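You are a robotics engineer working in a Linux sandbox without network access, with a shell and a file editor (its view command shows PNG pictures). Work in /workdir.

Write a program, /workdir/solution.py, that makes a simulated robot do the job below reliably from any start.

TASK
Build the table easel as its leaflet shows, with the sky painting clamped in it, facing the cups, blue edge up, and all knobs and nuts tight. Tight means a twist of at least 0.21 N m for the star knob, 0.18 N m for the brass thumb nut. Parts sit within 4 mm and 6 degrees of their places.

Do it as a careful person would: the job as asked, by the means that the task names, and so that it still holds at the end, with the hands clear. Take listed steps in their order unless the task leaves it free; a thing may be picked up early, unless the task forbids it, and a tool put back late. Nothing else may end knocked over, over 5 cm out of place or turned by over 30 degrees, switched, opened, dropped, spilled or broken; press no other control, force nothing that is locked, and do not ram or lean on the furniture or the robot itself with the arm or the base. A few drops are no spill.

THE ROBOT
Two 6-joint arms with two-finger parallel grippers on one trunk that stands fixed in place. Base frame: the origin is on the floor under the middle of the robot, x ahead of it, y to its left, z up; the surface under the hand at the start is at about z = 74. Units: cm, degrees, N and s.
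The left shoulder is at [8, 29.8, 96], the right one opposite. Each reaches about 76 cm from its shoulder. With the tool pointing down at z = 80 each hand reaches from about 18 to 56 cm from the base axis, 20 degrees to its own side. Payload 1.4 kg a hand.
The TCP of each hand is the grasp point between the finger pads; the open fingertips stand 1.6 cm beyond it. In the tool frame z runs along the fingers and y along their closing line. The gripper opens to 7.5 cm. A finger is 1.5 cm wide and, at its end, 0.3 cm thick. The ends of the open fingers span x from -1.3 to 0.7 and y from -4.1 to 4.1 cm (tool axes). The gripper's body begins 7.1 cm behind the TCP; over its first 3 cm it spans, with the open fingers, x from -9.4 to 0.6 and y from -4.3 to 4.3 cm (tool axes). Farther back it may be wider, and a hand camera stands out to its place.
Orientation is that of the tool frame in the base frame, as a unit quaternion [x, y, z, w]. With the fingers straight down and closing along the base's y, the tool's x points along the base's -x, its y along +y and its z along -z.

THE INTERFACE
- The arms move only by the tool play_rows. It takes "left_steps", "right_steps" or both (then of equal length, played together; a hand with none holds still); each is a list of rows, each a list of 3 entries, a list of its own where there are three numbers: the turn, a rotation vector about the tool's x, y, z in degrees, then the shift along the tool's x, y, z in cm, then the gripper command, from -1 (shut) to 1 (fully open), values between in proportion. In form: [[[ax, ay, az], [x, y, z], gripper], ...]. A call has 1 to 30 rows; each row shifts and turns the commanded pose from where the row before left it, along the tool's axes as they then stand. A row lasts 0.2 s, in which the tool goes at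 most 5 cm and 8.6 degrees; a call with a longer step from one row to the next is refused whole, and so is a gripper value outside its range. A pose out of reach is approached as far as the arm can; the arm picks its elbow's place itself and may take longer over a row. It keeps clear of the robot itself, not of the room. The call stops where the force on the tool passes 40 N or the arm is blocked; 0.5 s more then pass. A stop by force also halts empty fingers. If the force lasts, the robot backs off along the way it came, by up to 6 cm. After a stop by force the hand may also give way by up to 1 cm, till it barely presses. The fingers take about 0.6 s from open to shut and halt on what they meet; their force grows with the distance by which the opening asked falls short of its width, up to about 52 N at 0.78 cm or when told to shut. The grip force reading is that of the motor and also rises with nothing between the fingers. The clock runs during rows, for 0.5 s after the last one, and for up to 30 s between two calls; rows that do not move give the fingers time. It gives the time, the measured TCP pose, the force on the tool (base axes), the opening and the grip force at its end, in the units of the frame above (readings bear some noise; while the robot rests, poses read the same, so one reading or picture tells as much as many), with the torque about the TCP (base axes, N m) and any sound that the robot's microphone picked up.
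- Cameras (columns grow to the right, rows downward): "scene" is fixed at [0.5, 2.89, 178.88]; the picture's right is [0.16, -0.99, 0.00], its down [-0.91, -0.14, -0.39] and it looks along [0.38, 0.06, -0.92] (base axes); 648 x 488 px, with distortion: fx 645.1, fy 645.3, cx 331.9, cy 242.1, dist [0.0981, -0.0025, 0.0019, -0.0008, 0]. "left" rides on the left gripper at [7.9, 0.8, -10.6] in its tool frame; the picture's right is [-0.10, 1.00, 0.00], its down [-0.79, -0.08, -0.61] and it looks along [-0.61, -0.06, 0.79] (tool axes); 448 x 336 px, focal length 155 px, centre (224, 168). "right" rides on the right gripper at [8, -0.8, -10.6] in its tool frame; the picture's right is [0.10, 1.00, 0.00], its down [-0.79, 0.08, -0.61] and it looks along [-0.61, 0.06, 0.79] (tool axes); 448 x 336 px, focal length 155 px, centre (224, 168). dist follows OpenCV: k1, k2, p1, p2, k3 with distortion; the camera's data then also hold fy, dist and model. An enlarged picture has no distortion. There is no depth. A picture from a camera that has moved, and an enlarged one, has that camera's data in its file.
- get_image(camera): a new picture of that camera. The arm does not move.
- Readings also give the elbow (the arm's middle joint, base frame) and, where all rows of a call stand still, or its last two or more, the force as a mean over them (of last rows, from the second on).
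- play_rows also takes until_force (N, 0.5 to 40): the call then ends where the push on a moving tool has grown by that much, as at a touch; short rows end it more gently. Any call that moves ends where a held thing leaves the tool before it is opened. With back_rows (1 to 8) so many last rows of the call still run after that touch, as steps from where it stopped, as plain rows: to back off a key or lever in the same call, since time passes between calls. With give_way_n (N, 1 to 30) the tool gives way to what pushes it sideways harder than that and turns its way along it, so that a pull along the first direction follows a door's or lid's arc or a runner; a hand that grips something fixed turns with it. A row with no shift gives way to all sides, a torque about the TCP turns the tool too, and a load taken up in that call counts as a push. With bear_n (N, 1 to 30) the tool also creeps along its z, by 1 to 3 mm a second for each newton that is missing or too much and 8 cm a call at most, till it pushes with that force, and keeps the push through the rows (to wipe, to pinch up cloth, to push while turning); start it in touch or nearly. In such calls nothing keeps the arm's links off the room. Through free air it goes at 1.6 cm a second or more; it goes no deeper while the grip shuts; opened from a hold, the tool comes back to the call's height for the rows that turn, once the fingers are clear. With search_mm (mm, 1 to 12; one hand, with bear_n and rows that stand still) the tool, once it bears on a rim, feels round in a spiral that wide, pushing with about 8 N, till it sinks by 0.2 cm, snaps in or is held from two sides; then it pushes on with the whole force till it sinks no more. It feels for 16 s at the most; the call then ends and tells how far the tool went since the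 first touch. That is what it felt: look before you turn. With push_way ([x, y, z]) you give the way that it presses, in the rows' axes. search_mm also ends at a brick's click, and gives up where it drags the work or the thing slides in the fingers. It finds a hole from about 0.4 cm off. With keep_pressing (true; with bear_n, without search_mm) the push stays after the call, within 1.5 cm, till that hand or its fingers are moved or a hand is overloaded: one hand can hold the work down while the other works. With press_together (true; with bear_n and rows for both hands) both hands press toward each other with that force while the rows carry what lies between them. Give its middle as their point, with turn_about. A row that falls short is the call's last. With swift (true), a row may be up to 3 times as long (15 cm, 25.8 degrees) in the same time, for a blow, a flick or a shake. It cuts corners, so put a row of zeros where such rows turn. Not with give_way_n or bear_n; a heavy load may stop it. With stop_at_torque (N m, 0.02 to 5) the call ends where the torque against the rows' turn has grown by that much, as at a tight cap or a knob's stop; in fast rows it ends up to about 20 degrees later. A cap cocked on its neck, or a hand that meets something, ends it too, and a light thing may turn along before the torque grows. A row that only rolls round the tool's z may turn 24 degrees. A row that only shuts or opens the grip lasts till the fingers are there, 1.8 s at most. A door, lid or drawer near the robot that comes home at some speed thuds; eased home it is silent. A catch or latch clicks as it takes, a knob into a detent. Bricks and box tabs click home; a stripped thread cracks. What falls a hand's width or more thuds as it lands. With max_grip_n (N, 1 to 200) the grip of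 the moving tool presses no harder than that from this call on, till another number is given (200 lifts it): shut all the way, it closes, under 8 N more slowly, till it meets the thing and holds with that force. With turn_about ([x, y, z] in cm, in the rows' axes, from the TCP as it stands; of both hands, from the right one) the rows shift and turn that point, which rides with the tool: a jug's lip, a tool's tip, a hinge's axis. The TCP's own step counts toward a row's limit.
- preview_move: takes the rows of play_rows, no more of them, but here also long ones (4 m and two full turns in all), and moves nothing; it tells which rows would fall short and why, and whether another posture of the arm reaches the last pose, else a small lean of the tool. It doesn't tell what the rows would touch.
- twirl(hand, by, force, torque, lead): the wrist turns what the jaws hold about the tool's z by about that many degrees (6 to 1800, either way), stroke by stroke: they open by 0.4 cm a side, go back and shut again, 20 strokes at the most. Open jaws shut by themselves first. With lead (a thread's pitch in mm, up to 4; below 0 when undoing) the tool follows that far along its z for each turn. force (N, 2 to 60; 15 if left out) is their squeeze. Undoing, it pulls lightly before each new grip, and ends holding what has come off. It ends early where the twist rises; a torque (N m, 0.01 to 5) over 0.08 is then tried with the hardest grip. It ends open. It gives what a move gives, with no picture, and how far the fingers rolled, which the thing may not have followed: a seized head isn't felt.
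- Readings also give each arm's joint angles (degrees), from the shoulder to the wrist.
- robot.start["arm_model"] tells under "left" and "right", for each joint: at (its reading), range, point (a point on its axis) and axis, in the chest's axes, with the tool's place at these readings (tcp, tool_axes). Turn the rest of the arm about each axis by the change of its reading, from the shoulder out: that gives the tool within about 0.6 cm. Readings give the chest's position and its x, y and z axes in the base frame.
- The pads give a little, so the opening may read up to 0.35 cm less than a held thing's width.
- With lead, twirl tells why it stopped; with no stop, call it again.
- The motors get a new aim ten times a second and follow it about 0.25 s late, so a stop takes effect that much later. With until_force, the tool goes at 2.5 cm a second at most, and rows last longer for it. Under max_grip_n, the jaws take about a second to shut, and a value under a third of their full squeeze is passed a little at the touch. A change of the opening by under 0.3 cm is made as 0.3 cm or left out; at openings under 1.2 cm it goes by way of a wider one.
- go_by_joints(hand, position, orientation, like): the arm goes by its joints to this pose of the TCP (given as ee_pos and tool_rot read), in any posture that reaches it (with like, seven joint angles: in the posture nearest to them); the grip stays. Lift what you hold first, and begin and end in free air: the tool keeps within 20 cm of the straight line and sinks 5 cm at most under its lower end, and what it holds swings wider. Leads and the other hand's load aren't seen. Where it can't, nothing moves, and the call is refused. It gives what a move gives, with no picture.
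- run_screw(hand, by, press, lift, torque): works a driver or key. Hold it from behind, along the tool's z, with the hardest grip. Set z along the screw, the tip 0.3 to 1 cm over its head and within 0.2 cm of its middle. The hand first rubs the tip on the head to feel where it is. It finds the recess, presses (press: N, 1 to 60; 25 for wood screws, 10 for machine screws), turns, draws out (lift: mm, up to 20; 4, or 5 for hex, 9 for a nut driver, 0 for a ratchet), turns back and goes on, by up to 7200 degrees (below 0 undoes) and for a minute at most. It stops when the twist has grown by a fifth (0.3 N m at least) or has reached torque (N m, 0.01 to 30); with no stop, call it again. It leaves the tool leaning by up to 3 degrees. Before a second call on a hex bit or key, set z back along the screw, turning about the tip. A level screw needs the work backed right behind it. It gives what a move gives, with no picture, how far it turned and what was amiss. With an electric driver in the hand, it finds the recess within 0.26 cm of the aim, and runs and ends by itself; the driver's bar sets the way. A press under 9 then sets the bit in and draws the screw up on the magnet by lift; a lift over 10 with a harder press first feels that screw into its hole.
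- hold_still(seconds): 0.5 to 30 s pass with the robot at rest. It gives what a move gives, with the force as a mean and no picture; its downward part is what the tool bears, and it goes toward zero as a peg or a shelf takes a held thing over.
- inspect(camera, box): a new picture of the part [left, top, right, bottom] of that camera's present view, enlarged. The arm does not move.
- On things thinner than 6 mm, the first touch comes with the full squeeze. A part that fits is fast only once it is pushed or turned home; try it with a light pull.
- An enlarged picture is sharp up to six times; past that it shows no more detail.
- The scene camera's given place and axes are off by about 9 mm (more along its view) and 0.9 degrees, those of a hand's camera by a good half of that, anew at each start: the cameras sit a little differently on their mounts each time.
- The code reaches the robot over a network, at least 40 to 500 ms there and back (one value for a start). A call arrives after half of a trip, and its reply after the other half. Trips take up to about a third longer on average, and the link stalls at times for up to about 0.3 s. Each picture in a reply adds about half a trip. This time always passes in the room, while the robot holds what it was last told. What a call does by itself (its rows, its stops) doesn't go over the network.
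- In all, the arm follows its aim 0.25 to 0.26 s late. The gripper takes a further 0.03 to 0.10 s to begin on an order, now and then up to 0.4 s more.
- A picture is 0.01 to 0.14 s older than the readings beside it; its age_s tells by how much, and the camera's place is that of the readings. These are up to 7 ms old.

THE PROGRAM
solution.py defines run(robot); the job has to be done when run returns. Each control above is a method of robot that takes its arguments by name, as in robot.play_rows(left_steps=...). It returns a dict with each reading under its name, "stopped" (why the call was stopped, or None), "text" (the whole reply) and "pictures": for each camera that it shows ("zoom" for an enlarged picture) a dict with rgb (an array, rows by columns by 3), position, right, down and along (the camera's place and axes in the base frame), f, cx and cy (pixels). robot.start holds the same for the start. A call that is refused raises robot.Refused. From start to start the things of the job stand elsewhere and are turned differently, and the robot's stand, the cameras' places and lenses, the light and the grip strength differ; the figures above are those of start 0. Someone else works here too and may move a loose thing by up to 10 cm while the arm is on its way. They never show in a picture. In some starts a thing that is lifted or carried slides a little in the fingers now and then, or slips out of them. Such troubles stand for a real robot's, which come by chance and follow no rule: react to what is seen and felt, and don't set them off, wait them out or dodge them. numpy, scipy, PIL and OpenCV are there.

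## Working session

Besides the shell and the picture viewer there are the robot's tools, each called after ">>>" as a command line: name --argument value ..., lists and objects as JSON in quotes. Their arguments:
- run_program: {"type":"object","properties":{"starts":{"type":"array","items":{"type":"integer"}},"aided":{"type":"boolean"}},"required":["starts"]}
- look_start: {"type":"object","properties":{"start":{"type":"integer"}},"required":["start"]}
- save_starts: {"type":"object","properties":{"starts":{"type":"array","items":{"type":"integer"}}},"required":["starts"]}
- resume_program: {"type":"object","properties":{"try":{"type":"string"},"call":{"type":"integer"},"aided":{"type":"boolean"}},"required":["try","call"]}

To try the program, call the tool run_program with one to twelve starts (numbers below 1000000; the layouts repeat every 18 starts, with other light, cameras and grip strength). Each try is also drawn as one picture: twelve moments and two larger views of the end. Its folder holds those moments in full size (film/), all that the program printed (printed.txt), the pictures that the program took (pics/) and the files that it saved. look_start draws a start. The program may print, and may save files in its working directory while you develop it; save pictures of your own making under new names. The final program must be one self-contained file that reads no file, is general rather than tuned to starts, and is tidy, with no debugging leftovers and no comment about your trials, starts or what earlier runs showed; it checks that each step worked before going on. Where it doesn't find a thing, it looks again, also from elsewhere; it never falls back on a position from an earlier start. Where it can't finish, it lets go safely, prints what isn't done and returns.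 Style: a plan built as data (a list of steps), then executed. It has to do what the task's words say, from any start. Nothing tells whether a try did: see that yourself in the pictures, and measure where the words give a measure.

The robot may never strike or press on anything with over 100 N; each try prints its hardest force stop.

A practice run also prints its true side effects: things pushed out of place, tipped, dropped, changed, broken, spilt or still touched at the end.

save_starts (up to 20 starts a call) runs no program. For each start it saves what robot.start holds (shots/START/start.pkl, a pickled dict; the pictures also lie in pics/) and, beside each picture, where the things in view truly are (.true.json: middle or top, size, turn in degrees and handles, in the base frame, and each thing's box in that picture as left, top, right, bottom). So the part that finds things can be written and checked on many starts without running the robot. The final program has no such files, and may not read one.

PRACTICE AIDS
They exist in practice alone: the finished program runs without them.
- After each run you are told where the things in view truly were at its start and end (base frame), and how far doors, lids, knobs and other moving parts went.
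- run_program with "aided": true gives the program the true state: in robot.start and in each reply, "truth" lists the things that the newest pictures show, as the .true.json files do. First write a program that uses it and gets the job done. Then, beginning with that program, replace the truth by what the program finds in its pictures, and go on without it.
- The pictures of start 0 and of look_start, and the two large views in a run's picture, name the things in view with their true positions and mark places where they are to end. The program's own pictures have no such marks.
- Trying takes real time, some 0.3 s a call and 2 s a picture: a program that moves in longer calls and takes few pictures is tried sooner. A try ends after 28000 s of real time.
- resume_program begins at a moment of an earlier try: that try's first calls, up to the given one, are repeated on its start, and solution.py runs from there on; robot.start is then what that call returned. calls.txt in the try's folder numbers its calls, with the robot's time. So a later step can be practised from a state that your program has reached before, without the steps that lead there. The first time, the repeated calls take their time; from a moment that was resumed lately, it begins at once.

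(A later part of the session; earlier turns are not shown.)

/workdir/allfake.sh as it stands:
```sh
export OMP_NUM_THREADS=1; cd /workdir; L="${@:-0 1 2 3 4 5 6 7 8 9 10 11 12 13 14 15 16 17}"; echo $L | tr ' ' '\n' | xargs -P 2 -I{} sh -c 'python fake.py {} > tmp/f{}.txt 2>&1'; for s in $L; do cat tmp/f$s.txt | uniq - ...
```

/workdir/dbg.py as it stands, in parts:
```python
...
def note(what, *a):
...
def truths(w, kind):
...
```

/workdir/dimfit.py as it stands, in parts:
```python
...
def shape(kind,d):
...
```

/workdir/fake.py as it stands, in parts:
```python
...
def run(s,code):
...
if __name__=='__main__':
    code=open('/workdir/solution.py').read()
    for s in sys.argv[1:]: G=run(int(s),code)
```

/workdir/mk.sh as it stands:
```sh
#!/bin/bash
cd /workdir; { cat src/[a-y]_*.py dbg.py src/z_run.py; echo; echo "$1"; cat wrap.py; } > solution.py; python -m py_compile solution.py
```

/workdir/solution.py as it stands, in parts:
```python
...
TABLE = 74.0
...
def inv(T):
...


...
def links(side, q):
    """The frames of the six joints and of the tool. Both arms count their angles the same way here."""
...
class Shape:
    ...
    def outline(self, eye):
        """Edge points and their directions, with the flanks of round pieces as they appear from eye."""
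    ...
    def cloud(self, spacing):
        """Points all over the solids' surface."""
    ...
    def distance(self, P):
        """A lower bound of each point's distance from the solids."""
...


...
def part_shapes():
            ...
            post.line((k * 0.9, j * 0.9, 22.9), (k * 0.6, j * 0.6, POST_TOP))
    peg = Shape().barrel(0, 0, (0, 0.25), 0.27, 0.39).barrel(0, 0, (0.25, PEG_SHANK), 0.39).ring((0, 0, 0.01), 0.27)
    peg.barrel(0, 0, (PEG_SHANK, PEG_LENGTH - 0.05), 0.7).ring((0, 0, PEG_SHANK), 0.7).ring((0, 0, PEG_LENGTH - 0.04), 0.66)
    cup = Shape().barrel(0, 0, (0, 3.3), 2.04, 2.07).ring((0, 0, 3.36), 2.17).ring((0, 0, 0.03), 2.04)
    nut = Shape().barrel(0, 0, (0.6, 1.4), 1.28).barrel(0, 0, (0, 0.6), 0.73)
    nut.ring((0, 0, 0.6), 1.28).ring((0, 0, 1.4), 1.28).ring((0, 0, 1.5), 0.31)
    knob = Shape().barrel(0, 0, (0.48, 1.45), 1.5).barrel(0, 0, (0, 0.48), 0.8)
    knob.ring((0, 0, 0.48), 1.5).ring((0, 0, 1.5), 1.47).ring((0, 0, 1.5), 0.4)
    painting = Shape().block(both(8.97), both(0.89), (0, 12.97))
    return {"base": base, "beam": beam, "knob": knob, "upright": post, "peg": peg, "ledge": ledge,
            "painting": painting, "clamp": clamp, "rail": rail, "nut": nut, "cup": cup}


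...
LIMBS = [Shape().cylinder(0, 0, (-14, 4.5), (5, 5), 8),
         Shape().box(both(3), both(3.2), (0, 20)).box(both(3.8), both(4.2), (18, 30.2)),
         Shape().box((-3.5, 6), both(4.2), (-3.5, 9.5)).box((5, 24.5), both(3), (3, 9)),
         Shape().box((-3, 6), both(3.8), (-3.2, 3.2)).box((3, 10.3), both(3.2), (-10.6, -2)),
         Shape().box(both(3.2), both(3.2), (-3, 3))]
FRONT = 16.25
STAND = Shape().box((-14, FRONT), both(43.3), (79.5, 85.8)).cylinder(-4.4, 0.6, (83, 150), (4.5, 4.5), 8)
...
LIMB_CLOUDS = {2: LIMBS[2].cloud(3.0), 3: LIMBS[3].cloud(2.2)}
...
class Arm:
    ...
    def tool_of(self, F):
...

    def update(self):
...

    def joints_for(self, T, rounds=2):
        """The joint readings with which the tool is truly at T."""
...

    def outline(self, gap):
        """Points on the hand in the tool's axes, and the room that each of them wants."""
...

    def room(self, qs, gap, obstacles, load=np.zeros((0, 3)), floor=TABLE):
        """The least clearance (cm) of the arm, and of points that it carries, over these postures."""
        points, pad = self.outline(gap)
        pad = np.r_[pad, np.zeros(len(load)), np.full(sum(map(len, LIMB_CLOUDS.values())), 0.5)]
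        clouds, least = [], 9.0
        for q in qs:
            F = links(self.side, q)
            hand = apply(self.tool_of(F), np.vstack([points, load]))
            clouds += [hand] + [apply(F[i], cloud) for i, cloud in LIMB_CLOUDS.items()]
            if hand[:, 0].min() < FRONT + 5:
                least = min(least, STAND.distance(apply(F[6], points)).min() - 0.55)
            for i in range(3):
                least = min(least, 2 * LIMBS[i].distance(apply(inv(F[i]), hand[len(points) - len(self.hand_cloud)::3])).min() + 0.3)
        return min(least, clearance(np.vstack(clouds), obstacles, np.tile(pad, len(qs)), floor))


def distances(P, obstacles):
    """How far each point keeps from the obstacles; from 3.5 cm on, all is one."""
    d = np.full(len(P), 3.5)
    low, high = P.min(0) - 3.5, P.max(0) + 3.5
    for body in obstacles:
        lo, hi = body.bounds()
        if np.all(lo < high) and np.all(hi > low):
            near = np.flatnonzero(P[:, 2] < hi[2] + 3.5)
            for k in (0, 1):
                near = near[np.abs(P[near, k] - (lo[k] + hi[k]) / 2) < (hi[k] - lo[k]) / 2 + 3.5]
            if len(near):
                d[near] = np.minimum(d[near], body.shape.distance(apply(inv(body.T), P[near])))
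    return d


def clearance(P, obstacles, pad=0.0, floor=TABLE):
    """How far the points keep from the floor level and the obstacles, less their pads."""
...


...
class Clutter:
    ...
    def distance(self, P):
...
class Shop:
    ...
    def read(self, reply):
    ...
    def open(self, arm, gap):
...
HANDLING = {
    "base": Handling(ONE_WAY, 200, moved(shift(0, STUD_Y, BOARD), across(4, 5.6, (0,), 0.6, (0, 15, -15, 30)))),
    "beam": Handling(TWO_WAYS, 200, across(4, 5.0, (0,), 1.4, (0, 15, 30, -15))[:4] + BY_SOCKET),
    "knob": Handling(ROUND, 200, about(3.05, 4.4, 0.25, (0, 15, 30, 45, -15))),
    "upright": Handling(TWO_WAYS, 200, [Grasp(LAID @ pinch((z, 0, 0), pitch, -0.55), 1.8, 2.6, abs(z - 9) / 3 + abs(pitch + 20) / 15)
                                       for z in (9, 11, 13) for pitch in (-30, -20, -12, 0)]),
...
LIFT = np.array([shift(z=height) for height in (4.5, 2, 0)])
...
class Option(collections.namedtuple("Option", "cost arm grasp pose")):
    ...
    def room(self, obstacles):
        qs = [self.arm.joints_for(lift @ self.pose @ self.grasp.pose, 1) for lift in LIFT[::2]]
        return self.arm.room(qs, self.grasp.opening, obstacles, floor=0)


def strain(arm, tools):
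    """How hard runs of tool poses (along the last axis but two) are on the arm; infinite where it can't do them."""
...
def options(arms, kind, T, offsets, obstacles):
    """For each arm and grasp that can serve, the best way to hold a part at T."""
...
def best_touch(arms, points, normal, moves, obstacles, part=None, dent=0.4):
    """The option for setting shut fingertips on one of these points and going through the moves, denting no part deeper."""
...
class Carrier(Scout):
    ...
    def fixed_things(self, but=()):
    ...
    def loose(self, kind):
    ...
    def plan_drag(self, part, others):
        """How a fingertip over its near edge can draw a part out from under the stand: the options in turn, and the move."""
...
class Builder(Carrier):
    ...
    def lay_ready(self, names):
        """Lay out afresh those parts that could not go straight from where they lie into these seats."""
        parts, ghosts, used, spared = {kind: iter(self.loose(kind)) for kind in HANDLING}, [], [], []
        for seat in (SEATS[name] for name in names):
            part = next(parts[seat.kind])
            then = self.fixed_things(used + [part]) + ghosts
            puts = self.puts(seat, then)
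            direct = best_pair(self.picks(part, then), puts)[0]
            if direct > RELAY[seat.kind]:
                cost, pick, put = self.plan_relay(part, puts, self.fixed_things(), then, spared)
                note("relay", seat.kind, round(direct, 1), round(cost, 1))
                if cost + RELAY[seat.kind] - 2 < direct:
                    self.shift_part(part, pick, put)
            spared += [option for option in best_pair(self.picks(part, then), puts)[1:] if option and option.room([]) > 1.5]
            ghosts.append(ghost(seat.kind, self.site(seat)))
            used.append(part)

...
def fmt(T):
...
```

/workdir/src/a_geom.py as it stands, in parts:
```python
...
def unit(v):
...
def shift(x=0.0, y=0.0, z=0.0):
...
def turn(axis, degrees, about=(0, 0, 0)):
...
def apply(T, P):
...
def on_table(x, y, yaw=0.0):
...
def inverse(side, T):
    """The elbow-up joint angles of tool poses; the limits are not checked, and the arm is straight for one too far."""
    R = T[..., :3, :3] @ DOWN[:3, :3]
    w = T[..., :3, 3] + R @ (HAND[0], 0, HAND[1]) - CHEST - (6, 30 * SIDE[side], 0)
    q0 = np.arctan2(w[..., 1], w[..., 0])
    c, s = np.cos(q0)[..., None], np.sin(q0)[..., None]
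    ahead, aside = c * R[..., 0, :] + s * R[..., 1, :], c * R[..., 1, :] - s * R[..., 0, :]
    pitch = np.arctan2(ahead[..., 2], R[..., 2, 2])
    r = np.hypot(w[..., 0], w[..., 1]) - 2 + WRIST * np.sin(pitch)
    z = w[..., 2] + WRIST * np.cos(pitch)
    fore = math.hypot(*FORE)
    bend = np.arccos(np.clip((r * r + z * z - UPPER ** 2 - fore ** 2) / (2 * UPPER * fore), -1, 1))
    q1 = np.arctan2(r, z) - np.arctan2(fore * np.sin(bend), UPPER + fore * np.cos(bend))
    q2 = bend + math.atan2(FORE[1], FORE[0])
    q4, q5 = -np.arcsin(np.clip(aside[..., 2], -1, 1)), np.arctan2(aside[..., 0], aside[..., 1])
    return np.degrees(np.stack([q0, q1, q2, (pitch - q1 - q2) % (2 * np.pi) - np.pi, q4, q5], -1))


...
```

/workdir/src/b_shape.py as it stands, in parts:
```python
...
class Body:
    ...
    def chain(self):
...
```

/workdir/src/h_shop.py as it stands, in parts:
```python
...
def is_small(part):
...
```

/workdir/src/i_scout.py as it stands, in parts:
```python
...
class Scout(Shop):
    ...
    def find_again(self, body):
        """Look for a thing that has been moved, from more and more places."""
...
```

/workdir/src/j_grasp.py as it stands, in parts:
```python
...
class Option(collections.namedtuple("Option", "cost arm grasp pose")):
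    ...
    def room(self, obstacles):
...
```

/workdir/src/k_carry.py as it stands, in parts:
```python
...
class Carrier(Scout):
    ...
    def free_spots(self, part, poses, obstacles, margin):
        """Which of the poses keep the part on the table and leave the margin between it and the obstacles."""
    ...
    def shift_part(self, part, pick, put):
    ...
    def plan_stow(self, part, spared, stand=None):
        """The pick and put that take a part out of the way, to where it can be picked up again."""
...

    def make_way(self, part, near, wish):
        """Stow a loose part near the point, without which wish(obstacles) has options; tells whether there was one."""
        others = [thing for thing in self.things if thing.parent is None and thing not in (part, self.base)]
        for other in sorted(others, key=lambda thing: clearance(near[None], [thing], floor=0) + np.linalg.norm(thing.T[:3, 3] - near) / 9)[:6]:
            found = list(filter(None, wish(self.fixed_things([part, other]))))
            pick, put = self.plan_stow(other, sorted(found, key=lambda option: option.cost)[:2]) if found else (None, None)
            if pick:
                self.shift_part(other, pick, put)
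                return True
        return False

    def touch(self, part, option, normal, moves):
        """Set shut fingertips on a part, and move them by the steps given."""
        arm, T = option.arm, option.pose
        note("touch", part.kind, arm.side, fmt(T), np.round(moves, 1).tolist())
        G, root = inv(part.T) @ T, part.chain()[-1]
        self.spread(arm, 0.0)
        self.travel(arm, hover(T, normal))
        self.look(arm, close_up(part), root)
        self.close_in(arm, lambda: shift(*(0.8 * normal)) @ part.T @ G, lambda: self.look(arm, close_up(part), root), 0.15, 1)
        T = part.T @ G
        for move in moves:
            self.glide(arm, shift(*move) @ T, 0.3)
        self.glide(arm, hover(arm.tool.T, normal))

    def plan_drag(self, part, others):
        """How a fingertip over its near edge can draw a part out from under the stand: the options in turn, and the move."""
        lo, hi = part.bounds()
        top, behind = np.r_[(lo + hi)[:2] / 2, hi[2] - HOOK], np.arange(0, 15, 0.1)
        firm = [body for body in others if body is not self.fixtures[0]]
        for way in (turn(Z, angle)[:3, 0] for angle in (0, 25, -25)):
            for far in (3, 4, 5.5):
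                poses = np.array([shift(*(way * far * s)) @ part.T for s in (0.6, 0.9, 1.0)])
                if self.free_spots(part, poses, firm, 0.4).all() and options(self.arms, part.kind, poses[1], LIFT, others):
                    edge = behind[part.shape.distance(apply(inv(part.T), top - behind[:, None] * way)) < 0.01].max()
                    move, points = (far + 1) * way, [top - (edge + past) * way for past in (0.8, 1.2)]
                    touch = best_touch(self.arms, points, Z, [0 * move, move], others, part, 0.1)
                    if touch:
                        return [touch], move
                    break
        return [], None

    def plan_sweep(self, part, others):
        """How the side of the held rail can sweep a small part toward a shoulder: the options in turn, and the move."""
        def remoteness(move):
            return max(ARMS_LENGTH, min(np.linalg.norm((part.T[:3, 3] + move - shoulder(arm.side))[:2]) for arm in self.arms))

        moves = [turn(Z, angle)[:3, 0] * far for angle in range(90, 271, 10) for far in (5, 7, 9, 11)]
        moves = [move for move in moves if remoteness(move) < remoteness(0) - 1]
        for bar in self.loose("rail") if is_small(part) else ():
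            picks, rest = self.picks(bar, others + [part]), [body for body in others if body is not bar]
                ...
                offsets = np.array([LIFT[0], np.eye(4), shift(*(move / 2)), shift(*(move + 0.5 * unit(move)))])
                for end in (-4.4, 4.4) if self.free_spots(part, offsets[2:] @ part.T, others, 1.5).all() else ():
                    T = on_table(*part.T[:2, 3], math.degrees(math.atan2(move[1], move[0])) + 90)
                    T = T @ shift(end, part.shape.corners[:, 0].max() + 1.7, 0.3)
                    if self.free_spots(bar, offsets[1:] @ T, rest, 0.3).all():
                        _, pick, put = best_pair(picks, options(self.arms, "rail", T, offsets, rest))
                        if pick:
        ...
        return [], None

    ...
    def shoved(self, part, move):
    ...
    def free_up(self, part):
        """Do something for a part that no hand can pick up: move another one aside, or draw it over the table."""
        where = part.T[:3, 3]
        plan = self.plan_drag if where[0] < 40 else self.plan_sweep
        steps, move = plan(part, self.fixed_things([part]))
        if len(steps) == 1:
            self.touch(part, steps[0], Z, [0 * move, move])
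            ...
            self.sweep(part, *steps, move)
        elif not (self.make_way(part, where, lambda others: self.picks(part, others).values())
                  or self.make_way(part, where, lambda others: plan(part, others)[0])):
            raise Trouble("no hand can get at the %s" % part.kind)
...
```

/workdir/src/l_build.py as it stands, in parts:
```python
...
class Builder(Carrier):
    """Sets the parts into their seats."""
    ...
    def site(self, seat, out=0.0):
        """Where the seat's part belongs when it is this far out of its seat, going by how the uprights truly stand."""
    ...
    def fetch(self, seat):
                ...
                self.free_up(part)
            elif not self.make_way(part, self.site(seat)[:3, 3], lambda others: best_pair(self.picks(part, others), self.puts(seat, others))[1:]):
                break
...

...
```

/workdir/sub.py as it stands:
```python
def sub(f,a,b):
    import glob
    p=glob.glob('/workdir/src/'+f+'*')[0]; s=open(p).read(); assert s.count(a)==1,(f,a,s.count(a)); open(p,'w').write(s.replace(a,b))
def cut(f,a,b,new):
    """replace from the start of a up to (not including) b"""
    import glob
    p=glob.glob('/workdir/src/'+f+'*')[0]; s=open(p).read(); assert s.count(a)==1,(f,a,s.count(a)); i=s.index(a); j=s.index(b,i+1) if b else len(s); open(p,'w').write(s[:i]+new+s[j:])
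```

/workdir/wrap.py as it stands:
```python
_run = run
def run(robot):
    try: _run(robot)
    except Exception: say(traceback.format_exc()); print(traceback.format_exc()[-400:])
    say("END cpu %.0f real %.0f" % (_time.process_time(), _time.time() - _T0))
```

```bash
cd /workdir && sed -i 's/- CHEST - (6, 30 \* SIDE\[side\], 0)/- shoulder(side)/' src/a_geom.py && ./mk.sh && cat > t34.py <<'EOF'
import os,sys,pickle,time
os.environ['UPTO']=sys.argv[3]; os.environ['K']='TROUBLE'
import fake, numpy as np, math
code=open('/workdir/solution.py').read()
s=int(sys.argv[1]); kind=sys.argv[2]
G=fake.run(s,code); W=G['W']; globals().update({k:v for k,v in G.items() if not k.startswith('__')})
part=max(W.loose(kind),key=lambda p:abs(p.T[0,3]-40))
others=[b for b in W.fixed_things([part]) if b.kind not in sys.argv[4:]]
self=W
if kind=='rail':
  for drop in (['painting'],['clamp'],['cup'],['base','beam','knob'],['clamp','painting'],['clamp','cup'],list(HANDLING)):
    t=time.time(); r=W.plan_drag(part,[b for b in others if b.kind not in drop]); print(drop,r[0] and (r[0][0].arm.side,r[0][0].cost,fmt(r[0][0].pose)),r[1],round(time.time()-t))
else:
    bar=self.loose('rail')[0]
    picks, rest = self.picks(bar, others), [body for body in others if body is not bar]
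    print([(k[0].side,HANDLING['rail'].grasps.index(k[1])) for k in picks])
    for a in (170,180,240,250,260,270):
      for far in (5,7):
        move=turn(Z,a)[:3,0]*far
        offsets = np.array([LIFT[0], np.eye(4), shift(*(move / 2)), shift(*(move + 0.5 * unit(move)))])
        for end in (-4.4, 4.4):
            T = on_table(*part.T[:2, 3], a + 90)@ shift(end, part.shape.corners[:, 0].max() + 1.7, 0.3)
            print(a,far,end,[round(clearance(apply(o@T,bar.shape.cloud(1.0)),rest,floor=0),1) for o in offsets[1:]],[[(k[0].side,HANDLING['rail'].grasps.index(k[1])) for k in options(self.arms, "rail", T, offsets, r)] for r in (rest,[])])
EOF
(python t34.py 7 rail 5 > tmp/o1.txt 2>&1 &) ; python t34.py 3 nut 5  > tmp/o2.txt 2>&1; sleep 40; cat tmp/o1.txt tmp/o2.txt
```

```text
done
== 7 3s sim 359 pics 77 calls 146

['painting'] ('right', np.float64(3.2051535733839716), '[17.19 -3.27 75.94] [  76.4 -132.4  -48.2]') [5. 0. 0.] 2
['clamp'] [] None 5
['cup'] [] None 5
['base', 'beam', 'knob'] [] None 5
['clamp', 'painting'] ('right', np.float64(3.2051535733839716), '[17.19 -3.27 75.94] [  76.4 -132.4  -48.2]') [5. 0. 0.] 1
['clamp', 'cup'] [] None 5
['base', 'beam', 'knob', 'upright', 'peg', 'ledge', 'painting', 'clamp', 'rail', 'nut', 'cup'] ('right', np.float64(3.2051535733839716), '[17.19 -3.27 75.94] [  76.4 -132.4  -48.2]') [5. 0. 0.] 1
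done
== 3 6s sim 464 pics 89 calls 176

[('left', 0), ('left', 1), ('left', 2), ('left', 3), ('left', 4), ('left', 5), ('left', 6), ('left', 7), ('left', 8), ('left', 9), ('left', 10), ('left', 11), ('left', 12), ('left', 13), ('left', 16), ('left', 17), ('left', 18), ('left', 19), ('right', 0), ('right', 1), ('right', 2), ('right', 3), ('right', 4), ('right', 5), ('right', 6), ('right', 7), ('right', 10), ('right', 11), ('right', 12), ('right', 13), ('right', 14), ('right', 15), ('right', 19)]
170 5 -4.4 [-0.7, -0.7, -0.7] [[], []]
170 5 4.4 [2.1, 1.1, 0.8] [[], []]
170 7 -4.4 [-0.7, -0.7, -0.7] [[], []]
170 7 4.4 [2.1, 0.9, 0.7] [[], []]
180 5 -4.4 [-0.7, -0.7, -0.7] [[], []]
180 5 4.4 [1.6, 1.1, 1.1] [[], []]
180 7 -4.4 [-0.7, -0.7, -0.7] [[], []]
180 7 4.4 [1.6, 1.1, 1.4] [[], []]
240 5 -4.4 [-0.7, 0.1, 2.7] [[], [('left', 7), ('left', 15)]]
240 5 4.4 [-0.7, 0.9, 3.5] [[], []]
240 7 -4.4 [-0.7, 1.1, 3.5] [[], [('left', 7), ('left', 15)]]
240 7 4.4 [-0.7, 1.8, 3.5] [[], []]
250 5 -4.4 [-0.7, 0.8, 3.5] [[], [('left', 7), ('left', 15)]]
250 5 4.4 [-0.7, 1.1, 3.5] [[], []]
250 7 -4.4 [-0.7, 1.8, 3.5] [[], [('left', 7), ('left', 15)]]
250 7 4.4 [-0.7, 2.1, 3.5] [[], []]
260 5 -4.4 [-0.7, 1.4, 3.5] [[], [('left', 7), ('left', 15)]]
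260 5 4.4 [-0.7, 1.5, 3.5] [[], []]
260 7 -4.4 [-0.7, 2.4, 3.5] [[], [('left', 7), ('left', 15)]]
260 7 4.4 [-0.7, 2.5, 3.5] [[], []]
270 5 -4.4 [-0.6, 1.9, 3.5] [[], [('left', 15)]]
270 5 4.4 [-0.6, 1.9, 3.5] [[], []]
270 7 -4.4 [-0.6, 2.9, 3.5] [[], []]
270 7 4.4 [-0.6, 2.9, 3.5] [[], []]
```

```bash
cd /workdir && cat > ed4.py <<'EOF'
exec(open('sub.py').read())
cut('k_','    def make_way(self','    def touch(self','''    def make_way(self, part, wish):
        """Stow a loose part that is in the way of what wish(obstacles) would do on a bare table; tells whether there was one."""
        def cheapest(but):
            return sorted(filter(None, wish(self.fixed_things(but + [part]))), key=lambda option: option.cost)[:2]

        others = [thing for thing in self.things if thing.parent is None and thing not in (part, self.base)]
        ideal = cheapest(others)
        rooms = {other: min(option.room([other]) - option.room([]) for option in ideal) for other in others if ideal}
        others = sorted(rooms, key=lambda other: rooms[other] + np.linalg.norm((other.T - part.T)[:3, 3]) / 30)[:5]
        helping = ((other, cheapest([other])) for other in others)
        for other, found in itertools.chain(helping, [(other, ideal) for other in others if min(o.room([other]) for o in ideal) < 0]):
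            pick, put = self.plan_stow(other, found) if found else (None, None)
            if pick:
                self.shift_part(other, pick, put)
                return True
        return False

''')
sub('k_','''        where = part.T[:3, 3]
        plan = self.plan_drag if where[0] < 40''','''        plan = self.plan_drag if part.T[0, 3] < 40''')
sub('k_','self.make_way(part, where, lambda others: self.picks','self.make_way(part, lambda others: self.picks')
sub('k_','self.make_way(part, where, lambda others: plan','self.make_way(part, lambda others: plan')
sub('l_','self.make_way(part, self.site(seat)[:3, 3], ','self.make_way(part, ')
sub('k_','''for bar in self.loose("rail") if is_small(part) else ():''','''for bar in self.loose("rail") if is_small(part) else ():''')
sub('k_','range(90, 271, 10) for far in (5, 7, 9, 11)]','range(90, 281, 5) for far in (5, 7, 9, 11)]')
sub('k_','for end in (-4.4, 4.4) if','for end in (-5.0, 5.0) if')
sub('k_','if self.free_spots(bar, offsets[1:] @ T, rest, 0.3).all():','''parts = [body for body in rest if body.kind in HANDLING]
                    if self.free_spots(bar, offsets[1:] @ T, parts, 0.5).all() and self.free_spots(bar, offsets[1:] @ T, rest, -0.5).all():''')
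EOF
python ed4.py; ./mk.sh; K='TROUBLE|Error|File|LIMIT|touch|shift|sweep|choose beam|choose cup' N=22 ./allfake.sh 7 3
```

```text
Not done: ('gather',) no hand can get at the rail
== 7 167s sim 359 pics 77 calls 146
  11 #2 choose beam 8.4 left 4
 359 #146 TROUBLE gather no hand can get at the rail
Not done: ('gather',) no hand can get at the nut
== 3 26s sim 514 pics 96 calls 193
  10 #2 choose beam 1.0 left 0
 206 #81 sweep knob right 15 [ 71.8  -11.91  74.3 ] [ 0.  0. 50.] [-4.2  3.5  0. ]
 268 #100 shift painting right 8 [27. 12. 74.] [  -0.   -0. -105.]
 299 #111 sweep knob right 14 [67.03 -8.53 74.3 ] [ 0.  0. 40.] [-4.8  5.7  0. ]
 514 #193 TROUBLE gather no hand can get at the nut
```

```bash
cd /workdir && cat > ed4.py <<'EOF'
exec(open('sub.py').read())
cut('k_','    def make_way(self','    def touch(self','''    def make_way(self, part, wish):
        """Stow one of the fewest loose parts without which wish(obstacles) has options; tells whether there was one."""
        def cheapest(but):
            return sorted(filter(None, wish(self.fixed_things(but + [part]))), key=lambda option: option.cost)[:2]

        blockers = [thing for thing in self.things if thing.parent is None and thing not in (part, self.base)]
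        found = cheapest(blockers)
        if not found:
            return False
        for other in sorted(blockers, key=lambda thing: -np.linalg.norm((thing.T - part.T)[:3, 3])):
            fewer = [thing for thing in blockers if thing is not other]
            still = cheapest(fewer)
            if still:
                blockers, found = fewer, still
        for other in blockers:
            pick, put = self.plan_stow(other, found)
            if pick:
                self.shift_part(other, pick, put)
                return True
        return False

''')
sub('k_','return [touch], move','return [touch, touch._replace(pose=shift(*move) @ touch.pose)], move')
sub('k_','if len(steps) == 1:','if steps and plan == self.plan_drag:')
EOF
python ed4.py; ./mk.sh; K='TROUBLE|Error|File|LIMIT|touch|shift|sweep|choose beam|choose cup' N=22 ./allfake.sh 7 3
```

```text
Not done: ('gather',) no hand can get at the rail
== 7 133s sim 359 pics 77 calls 146
  11 #2 choose beam 8.4 left 4
 359 #146 TROUBLE gather no hand can get at the rail
Not done: ('gather',) no hand can get at the nut
== 3 26s sim 514 pics 96 calls 193
  10 #2 choose beam 1.0 left 0
 206 #81 sweep knob right 15 [ 71.8  -11.91  74.3 ] [ 0.  0. 50.] [-4.2  3.5  0. ]
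 268 #100 shift painting right 8 [27. 12. 74.] [  -0.   -0. -105.]
 299 #111 sweep knob right 14 [67.03 -8.53 74.3 ] [ 0.  0. 40.] [-4.8  5.7  0. ]
 514 #193 TROUBLE gather no hand can get at the nut
```

```bash
cd /workdir && cat > t34.py <<'EOF'
import os,sys,pickle,time
os.environ['UPTO']=sys.argv[3]; os.environ['K']='TROUBLE'
import fake, numpy as np, math
code=open('/workdir/solution.py').read()
s=int(sys.argv[1]); kind=sys.argv[2]
G=fake.run(s,code); W=G['W']; globals().update({k:v for k,v in G.items() if not k.startswith('__')})
part=max(W.loose(kind),key=lambda p:abs(p.T[0,3]-40))
self=W
if kind=='rail':
  others=[b for b in W.fixed_things([part]) if b.kind!='painting']
  steps,move=W.plan_drag(part,others); print(steps and [(o.room([]),o.room(others)) for o in steps])
  p=W.loose('painting')[0]; print(W.picks(p,W.fixed_things()).keys()); print(W.plan_stow(p,[]), W.plan_stow(p,steps))
else:
    others=W.fixed_things([t for t in W.things if t.parent is None and t is not W.base])
    bar=self.loose('rail')[0]
    picks, rest = self.picks(bar, others), [body for body in others if body is not bar]
    print([(k[0].side,HANDLING['rail'].grasps.index(k[1])) for k in picks])
    for a in (250,260,265,270,275,280,290):
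      for far in (5,7):
        move=turn(Z,a)[:3,0]*far
        offsets = np.array([LIFT[0], np.eye(4), shift(*(move / 2)), shift(*(move + 0.5 * unit(move)))])
        for end in (-5,):
            T = on_table(*part.T[:2, 3], a + 90)@ shift(end, part.shape.corners[:, 0].max() + 1.7, 0.3)
            print(a,far,end,[round(clearance(apply(o@T,bar.shape.cloud(1.0)),rest,floor=0),1) for o in offsets[1:]],[[(k[0].side,HANDLING['rail'].grasps.index(k[1])) for k in options(self.arms, "rail", T, offsets, r)] for r in (rest,[])])
EOF
(python t34.py 7 rail 5 > tmp/o1.txt 2>&1 &) ; python t34.py 3 nut 5  > tmp/o2.txt 2>&1; sleep 10; cat tmp/o1.txt tmp/o2.txt | cut -c1-600
```

```text
done
== 7 3s sim 359 pics 77 calls 146

[(np.float64(-0.5452262318471341), np.float64(-0.5452262318471341)), (2.981, 0.7398354909604992)]
dict_keys([(<sol.Arm object at 0x7feb42cf1400>, <sol.Grasp object at 0x7feb43777d90>), (<sol.Arm object at 0x7feb42cf1400>, <sol.Grasp object at 0x7feb43777e00>), (<sol.Arm object at 0x7feb42cf1400>, <sol.Grasp object at 0x7feb43777e70>), (<sol.Arm object at 0x7feb42cf1400>, <sol.Grasp object at 0x7feb43777ee0>), (<sol.Arm object at 0x7feb42cf1400>, <sol.Grasp object at 0x7feb43777f50>), (<sol.Arm object at 0x7feb42cf1400>, <sol.Grasp object at 0x7feb42dd02f0>), (<sol.Arm object at 0x7feb42cf1400>, <sol.Grasp object at 0x7feb42dd0360>), (<sol.Arm object at 0x7feb42cf1400>, <sol.Grasp object at
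(Option(cost=np.float64(0.7927586497957333), arm=<sol.Arm object at 0x7feb43717c50>, grasp=<sol.Grasp object at 0x7feb42dd0050>, pose=array([[-0.01,  1.  ,  0.  , 44.09],
       [-1.  , -0.01,  0.  , -5.49],
       [ 0.  ,  0.  ,  1.  , 74.8 ],
       [ 0.  ,  0.  ,  0.  ,  1.  ]])), Option(cost=np.float64(0.0722862827590907), arm=<sol.Arm object at 0x7feb43717c50>, grasp=<sol.Grasp object at 0x7feb42dd0050>, pose=array([[ -0.97,   0.26,   0.  ,  48.  ],
       [ -0.26,  -0.97,   0.  , -12.  ],
       [  0.  ,   0.  ,   1.  ,  74.  ],
       [  0.  ,   0.  ,   0.  ,   1.  ]]))) (None, None)
done
== 3 13s sim 514 pics 96 calls 193

[('left', 0), ('left', 1), ('left', 2), ('left', 3), ('left', 4), ('left', 5), ('left', 6), ('left', 7), ('left', 8), ('left', 9), ('left', 10), ('left', 11), ('left', 12), ('left', 13), ('left', 14), ('left', 15), ('left', 16), ('left', 17), ('left', 18), ('left', 19), ('right', 0), ('right', 1), ('right', 2), ('right', 3), ('right', 4), ('right', 5), ('right', 6), ('right', 7), ('right', 8), ('right', 9), ('right', 10), ('right', 11), ('right', 12), ('right', 13), ('right', 14), ('right', 15), ('right', 16), ('right', 17), ('right', 18), ('right', 19)]
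250 5 -5 [-0.7, 0.8, 3.5] [[], [('left', 3), ('left', 7), ('left', 15)]]
250 7 -5 [-0.7, 1.8, 3.5] [[], [('left', 7), ('left', 15)]]
260 5 -5 [-0.7, 1.4, 3.5] [[], [('left', 7), ('left', 15)]]
260 7 -5 [-0.7, 2.4, 3.5] [[], [('left', 7), ('left', 15)]]
265 5 -5 [-0.7, 1.6, 3.5] [[], [('left', 7), ('left', 15)]]
265 7 -5 [-0.7, 2.6, 3.5] [[], [('left', 15)]]
270 5 -5 [-0.6, 1.9, 3.5] [[], [('left', 15)]]
270 7 -5 [-0.6, 2.9, 3.5] [[], [('left', 15)]]
275 5 -5 [-0.7, 1.8, 3.5] [[], [('left', 15), ('right', 15)]]
275 7 -5 [-0.7, 2.8, 3.5] [[], [('right', 15)]]
280 5 -5 [-0.7, 1.7, 3.5] [[('right', 15)], [('right', 15)]]
280 7 -5 [-0.7, 2.7, 3.5] [[('right', 15)], [('right', 15)]]
290 5 -5 [-0.7, 1.5, 3.5] [[], [('right', 7), ('right', 15)]]
290 7 -5 [-0.7, 2.4, 3.5] [[], [('right', 7), ('right', 15)]]
```

```bash
cd /workdir && cat > ed4.py <<'EOF'
exec(open('sub.py').read())
cut('e_','    def room(self, qs','def distances','''    def room(self, qs, gap, obstacles, load=np.zeros((0, 3)), floor=TABLE, own=True):
        """The least clearance (cm) of the arm, and of points that it carries, over these postures; own: from the robot too."""
        points, pad = self.outline(gap)
        pad = np.r_[pad, np.zeros(len(load)), np.full(sum(map(len, LIMB_CLOUDS.values())), 0.5)]
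        clouds, least = [], 9.0
        for q in qs:
            F = links(self.side, q)
            hand = apply(self.tool_of(F), np.vstack([points, load]))
            clouds += [hand] + [apply(F[i], cloud) for i, cloud in LIMB_CLOUDS.items()]
            if own and hand[:, 0].min() < FRONT + 5:
                least = min(least, STAND.distance(apply(F[6], points)).min() - 0.55)
            for i in range(3 * own):
                least = min(least, 2 * LIMBS[i].distance(apply(inv(F[i]), hand[len(points) - len(self.hand_cloud)::3])).min() + 0.3)
        return min(least, clearance(np.vstack(clouds), obstacles, np.tile(pad, len(qs)), floor))


''')
sub('j_','obstacles, floor=0)\n\n\ndef strain','obstacles, floor=0, own=False)\n\n\ndef strain')
sub('l_',' if option and option.room([]) > 1.5]',' if option]')
EOF
python ed4.py; ./mk.sh; cat > t35.py <<'EOF'
import os,sys,pickle,time
os.environ['UPTO']='0'; os.environ['K']='TROUBLE'
import fake, numpy as np, math
code=open('/workdir/solution.py').read()
G=fake.run(3,code); W=G['W']; globals().update({k:v for k,v in G.items() if not k.startswith('__')})
for kind in ('nut','knob'):
  part=max(W.loose(kind),key=lambda p:abs(p.T[0,3]-40))
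  for others in (W.fixed_things([part]),W.fixtures):
   for ins in (0,.3,.6,.9):
    for ang in (175,200):
        way=turn(Z,ang)[:3,0]
        t=best_touch(W.arms,[part.T[:3,3]+1.5*Z+ins*way],Z,[-.3*Z,-.3*Z+6*way],others)
        print(kind,len(others),ins,ang,t and (t.arm.side,round(t.cost,1),fmt(t.pose),t.arm.joints_for(t.pose).round()))
print(W.robot.start['arm_model']['left'])
EOF
(K='TROUBLE|Error|File|LIMIT|touch|shift|sweep|choose beam|choose cup' N=22 ./allfake.sh 7 > tmp/o1.txt &); python t35.py | cut -c1-1500; sleep 30; cat tmp/o1.txt
```

```text
done
== 3 0s sim 10 pics 0 calls 2

nut 17 0 175 None
nut 17 0 200 None
nut 17 0.3 175 None
nut 17 0.3 200 None
nut 17 0.6 175 None
nut 17 0.6 200 None
nut 17 0.9 175 None
nut 17 0.9 200 None
nut 2 0 175 ('right', np.float64(5.1), '[71.39  0.76 76.28] [ 80.  104.3  60.2]', array([ 23.,  83.,  46.,  -9.,  -7., -94.]))
nut 2 0 200 ('right', np.float64(5.1), '[71.39  0.76 76.28] [ 80.  104.3  60.2]', array([ 23.,  83.,  46.,  -9.,  -7., -94.]))
nut 2 0.3 175 ('right', np.float64(5.1), '[71.09  0.78 76.28] [ 80.  104.3  60.2]', array([ 24.,  82.,  48., -10.,  -7., -94.]))
nut 2 0.3 200 ('left', np.float64(4.5), '[70.92  1.73 76.57] [85.5 85.5 18.1]', array([-26.,  79.,  50.,  -9.,  -4., -62.]))
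nut 2 0.6 175 ('right', np.float64(4.9), '[70.41  1.73 76.28] [-107.1   61.8  -35.7]', array([ 30.,  83.,  47., -10.,   0.,  90.]))
nut 2 0.6 200 ('left', np.float64(4.4), '[70.63  1.63 76.57] [85.5 85.5 18.1]', array([-26.,  78.,  51.,  -9.,  -3., -62.]))
nut 2 0.9 175 ('left', np.float64(4.3), '[70.3   1.91 76.57] [85.5 85.5 18.1]', array([-26.,  77.,  54., -11.,  -4., -62.]))
nut 2 0.9 200 ('left', np.float64(4.3), '[70.35  1.53 76.57] [85.5 85.5 18.1]', array([-26.,  78.,  53., -10.,  -3., -62.]))
knob 17 0 175 None
knob 17 0 200 None
knob 17 0.3 175 None
knob 17 0.3 200 None
knob 17 0.6 175 None
knob 17 0.6 200 None
knob 17 0.9 175 None
knob 17 0.9 200 None
knob 2 0 175 ('right', np.float64(4.1), '[71.55 -6.99 76.45] [ 84.6 110.3  53.8]', array([ 16.,  76.,  53.,  -2.,  -1., -91.]))
knob 2 0 200 ('right', np.float64(4.0), '[71.55 -6.99 76.45] [ 84.6 110.3  53.8]', array([ 16.,  76.,  53.,  -2.,  -1., -91.]))
knob 2 0.3 175 ('right', np.float64(4.1), '[71.26 -6.97 76.45] [ 84.6 110.3  53.8]', array([ 16.,  75.,  55.,  -3.,  -1., -91.]))
knob 2 0.3 200 ('right', np.float64(4.0), '[71.27 -7.09 76.45] [ 84.6 110.3  53.8]', array([ 16.,  75.,  55.,  -3.,  -1., -91.]))
knob 2 0.6 175 ('right', np.float64(4.0), '[70.79 -5.96 76.72] [-91.1  91.1 -16.3]', array([22., 76., 49.,  3.,  6., 65.]))
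knob 2 0.6 200 ('right', np.float64(4.0), '[70.99 -7.2  76.45] [ 84.6 110.3  53.8]', array([ 16.,  75.,  57.,  -4.,  -1., -91.]))
knob 2 0.9 175 ('right', np.float64(3.9), '[70.49 -5.94 76.72] [-91.1  91.1 -16.3]', array([22., 75., 51.,  2.,  6., 65.]))
knob 2 0.9 200 ('right', np.float64(3.9), '[70.54 -6.32 76.72] [-91.1  91.1 -16.3]', array([22., 75., 52.,  2.,  6., 65.]))
{'at': [17.51, 15.32, 0.0, 90.45, 73.98, 89.68, 17.26], 'range': [[-148.0, 173.0], [-88.0, 118.0], [0.0, 0.0], [2.0, 175.0], [-88.0, 88.0], [2.0, 178.0], [-118.0, 118.0]], 'point': [[6.0, 30.0, -4.09], [7.91, 29.4, 0.0], [7.91, 29.4, 0.0], [14.56, 27.3, 25.46], [38.6, 19.72, 24.58], [42.4, 18.52, 17.2], [38.64, 19.68, 13.65]], 'axis': [[0.0, 0.0, -1.0], [0.3008, 0.9537, 0.0], [0.0, 0.0, 0.0], [0.3008, 0.9537, 0.0], [0.3008, 0.9537, 0.0], [0.9537, -0.3008, 0.0044], [-0.0025, 0.0067, 1.0]], 'slides': [False, False, False, False, False, False, False], 'tcp': [34.27, 19.62, 0.54], 'tool_axes': [[-1.0, 0.0043, -0.0026], [0.0043, 1.0, -0.0067], [0.0025, -0.0067, -1.0]]}
```

```bash
cd /workdir && sleep 20; cat tmp/o1.txt; cat dbg.py | head -70; cat lg.sh; cat > bench2.py <<'EOF'
def rub(self, kind):
    part = max(self.loose(kind), key=lambda p: p.T[0, 3])
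    if part.T[0, 3] < 70:
        return
    way = turn(Z, 185)[:3, 0]
    moves = [-0.35 * Z, -0.35 * Z + 7 * way]
    def plan(others):
        t = best_touch(self.arms, [part.T[:3, 3] + 1.5 * Z - 0.1 * way], Z, moves, others)
        return [t, t._replace(pose=shift(*moves[1]) @ t.pose)] if t else []
    for _ in range(4):
        steps = plan(self.fixed_things([part]))
        if steps:
            break
        self.make_way(part, plan)
    self.touch(part, steps[0], Z, moves)
    self.shoved(part, 4 * way)
    self.find_again(part)
    note("rubbed", kind, fmt(part.T), truths(self, kind))
Builder.rub = rub
PLAN = [("survey",), ("mount", "foot beam"), ("rub", "knob"), ("rub", "nut"), ("gather",), ("mount", "left cup"), ("mount", "right cup"), ("stand_clear",)]
TRIES = 3
EOF
./mk.sh "$(cat bench2.py)"; K='TROUBLE|Error|File|LIMIT|touch|shift|sweep|choose beam|choose cup' N=22 ./allfake.sh 3 0
```

```text
done
== 7 73s sim 1437 pics 356 calls 529
  11 #2 choose beam 8.4 left 4
 359 #146 shift painting right 6 [ 48. -12.  74.] [  -0.   -0. -165.]
 395 #158 touch rail right [17.19 -3.27 75.94] [  76.4 -132.4  -48.2] [[0.0, 0.0, 0.0], [5.0, 0.0, 0.0]]
 413 #164 shift base left 0 [36. 20. 74.] [  0.   0. -50.]
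 451 #177 shift ledge left 6 [42. 51. 74.] [  0.   0. -30.]
 481 #188 shift painting right 6 [ 27. -12.  74.] [ -0.  -0. -90.]
1328 #497 choose cup 2.4 right 2
1374 #512 choose cup 5.1 left 6
import pickle, time as _time, traceback
_LOG = open("log.txt", "w"); _N = [0]; _T0 = _time.time(); _NOW = [0]
np.set_printoptions(precision=2, suppress=True, linewidth=200)
def say(*a):
    print("%4.0f #%d" % (_NOW[0], _C[0]), *a, file=_LOG, flush=True)
def _draw(view, bodies, screens):
    im = view.rgb.copy()
    for b in bodies:
        P, D = view.visible(b, screens)
        if len(P) == 0: continue
        U, N, _, Q = view.normals(b.T, P, D); o, w = view.edges_near(U, N, 2)
        for u, oo, ww in zip(U, o, w):
            cv2.circle(im, (int(u[0] * 16), int(u[1] * 16)), 10, (0, 255, 255) if ww > 0 and abs(oo) < 1 else (255, 0, 0), -1, cv2.LINE_AA, 4)
    return im
def note(what, *a):
    if what == "play":
        side, n, options, r = a; _NOW[0] = r["time"]
        extra = " | ".join(l for l in r["text"].split("\n") if l and not l.startswith(("time", "left_", "right_", "chest", "truth", "left joints", "right joints")))[:300]
        say("  play", side[0], n, options or "", np.array(r[side + "_ee_pos"]), "F", r[side + "_wrist_force"], "M", r[side + "_torque"], "gap", r[side + "_finger_gap"], extra)
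    elif what == "study":
        views, shares, shop = a; _N[0] += 1
        say("  study", _N[0], " ".join("%s %.2f/%d" % (b.kind, s, n) for b, (s, n) in shares.items()))
        scr = shop.screens(); ims = [_draw(v, list(shares), scr) for v in views]
        h = max(i.shape[0] for i in ims)
        cv2.imwrite("v%03d.jpg" % _N[0], np.hstack([np.pad(i, ((0, h - len(i)), (0, 0), (0, 0))) for i in ims])[..., ::-1])
    elif what != "try":
        say(what, *a)
NAMES = {'easel base': 'base', 'foot beam': 'beam', 'star knob': 'knob', 'easel upright': 'upright', 'ledge peg': 'peg', 'canvas ledge': 'ledge', 'sky painting': 'painting', 'top clamp': 'clamp', 'head rail': 'rail', 'brass thumb nut': 'nut', 'dipper cup': 'cup'}
def truth_pose(t):
    T = on_table(t['centre'][0], t['centre'][1], t['yaw'])
    if t['name'] == 'easel upright': T = T @ shift(0, -13.1, .9) @ turn(X, -90)
    if t['name'] == 'sky painting': T = T @ shift(z=.8)
    return T
def fmt(T):
    return "%s %s" % (T[:3, 3].round(2), np.degrees(log3(T[:3, :3])).round(1))
class Rec:
    """logs replies so that a run can be replayed offline"""
    def __init__(self, robot):
        self.robot, self.start, self.Refused = robot, robot.start, robot.Refused
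        self.f = open("replies.pkl", "wb"); self.save("start", {}, robot.start)
    def save(self, name, k, r):
        r = dict(r); r["pictures"] = {c: dict(p, rgb=cv2.imencode(".png", p["rgb"])[1]) for c, p in (r.get("pictures") or {}).items()}
        pickle.dump((name, k, r), self.f); self.f.flush()
    def __getattr__(self, name):
        def call(**k):
            r = getattr(self.robot, name)(**k); self.save(name, k, r); _C[0] += 1; return r
        return call
_C = [0]
import sys, types, os
def _expose():
    m = sys.modules.setdefault(__name__, types.ModuleType(__name__)); m.__dict__.update(globals())
class _P(pickle.Pickler):
    def persistent_id(self, o):
        if isinstance(o, Shape):
            return next((k for k, s in SHAPES.items() if s is o), None)
        return "robot" if isinstance(o, Rec) else None
    def reducer_override(self, o):
        if isinstance(o, type) and globals().get(o.__name__) is o: return (eval, ("__import__('builtins')._G[%r]" % o.__name__,))
        return NotImplemented
RESUME = None; UPTO = 99
def checkpoint(w, k, step):
    if RESUME and k < RESUME[1] or k > UPTO: return False
    _P(open("state_%s.pkl" % k, "wb")).dump((_C[0], w)); say("STEP", k, *step[:1], step[1] if len(step) > 1 and isinstance(step[1], str) else "", "cpu %.0f real %.0f" % (_time.process_time(), _time.time() - _T0))
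    return True
def begin(robot):
    return restore(robot, "/workdir/runs/%s/state_%d.pkl" % RESUME) if RESUME else Builder(Rec(robot))
def restore(robot, path):
    import builtins; builtins._G = globals()
    rec = Rec(robot)
    class U(pickle.Unpickler):
#!/bin/bash
# lg.sh [run] [pattern to drop] : the log of a run, without plays and studies
d=$(ls -d /workdir/runs/${1:-*}* | tail -1); grep -vE "  (${2:-play|study})" $d/log.txt | cut -c1-${W:-200}
Not done: ('gather',) no hand can get at the nut
== 3 17s sim 291 pics 50 calls 90
  10 #2 choose beam 1.0 left 0
  51 #17 shift painting right 8 [27. 12. 74.] [  -0.   -0. -105.]
  90 #29 touch knob right [71.65 -6.98 76.45] [ 84.6 110.3  53.8] [[-0.0, -0.0, -0.4], [-7.0, -0.6, -0.4]]
 111 #35 touch nut left [71.13  1.46 76.28] [99.7 76.5 44.2] [[-0.0, -0.0, -0.4], [-7.0, -0.6, -0.4]]
 146 #44 sweep knob right 15 [ 69.44 -12.25  74.3 ] [ 0.  0. 60.] [-4.8  2.7  0. ]
 209 #63 shift knob right 3 [ 48. -21.  74.] [  0.   0. -30.]
 239 #74 sweep nut right 15 [68.69 -4.34 74.3 ] [ 0.  0. 55.] [-4.5  3.2  0. ]
 291 #90 TROUBLE gather no hand can get at the nut
done
== 0 10s sim 190 pics 61 calls 63
  10 #2 shift beam right 6 [ 57. -30.  74.] [  0.   0. 180.]
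  51 #16 choose beam 1.3 right 2
  96 #32 choose cup 1.2 right 1
 137 #46 choose cup 4.2 left 5
```

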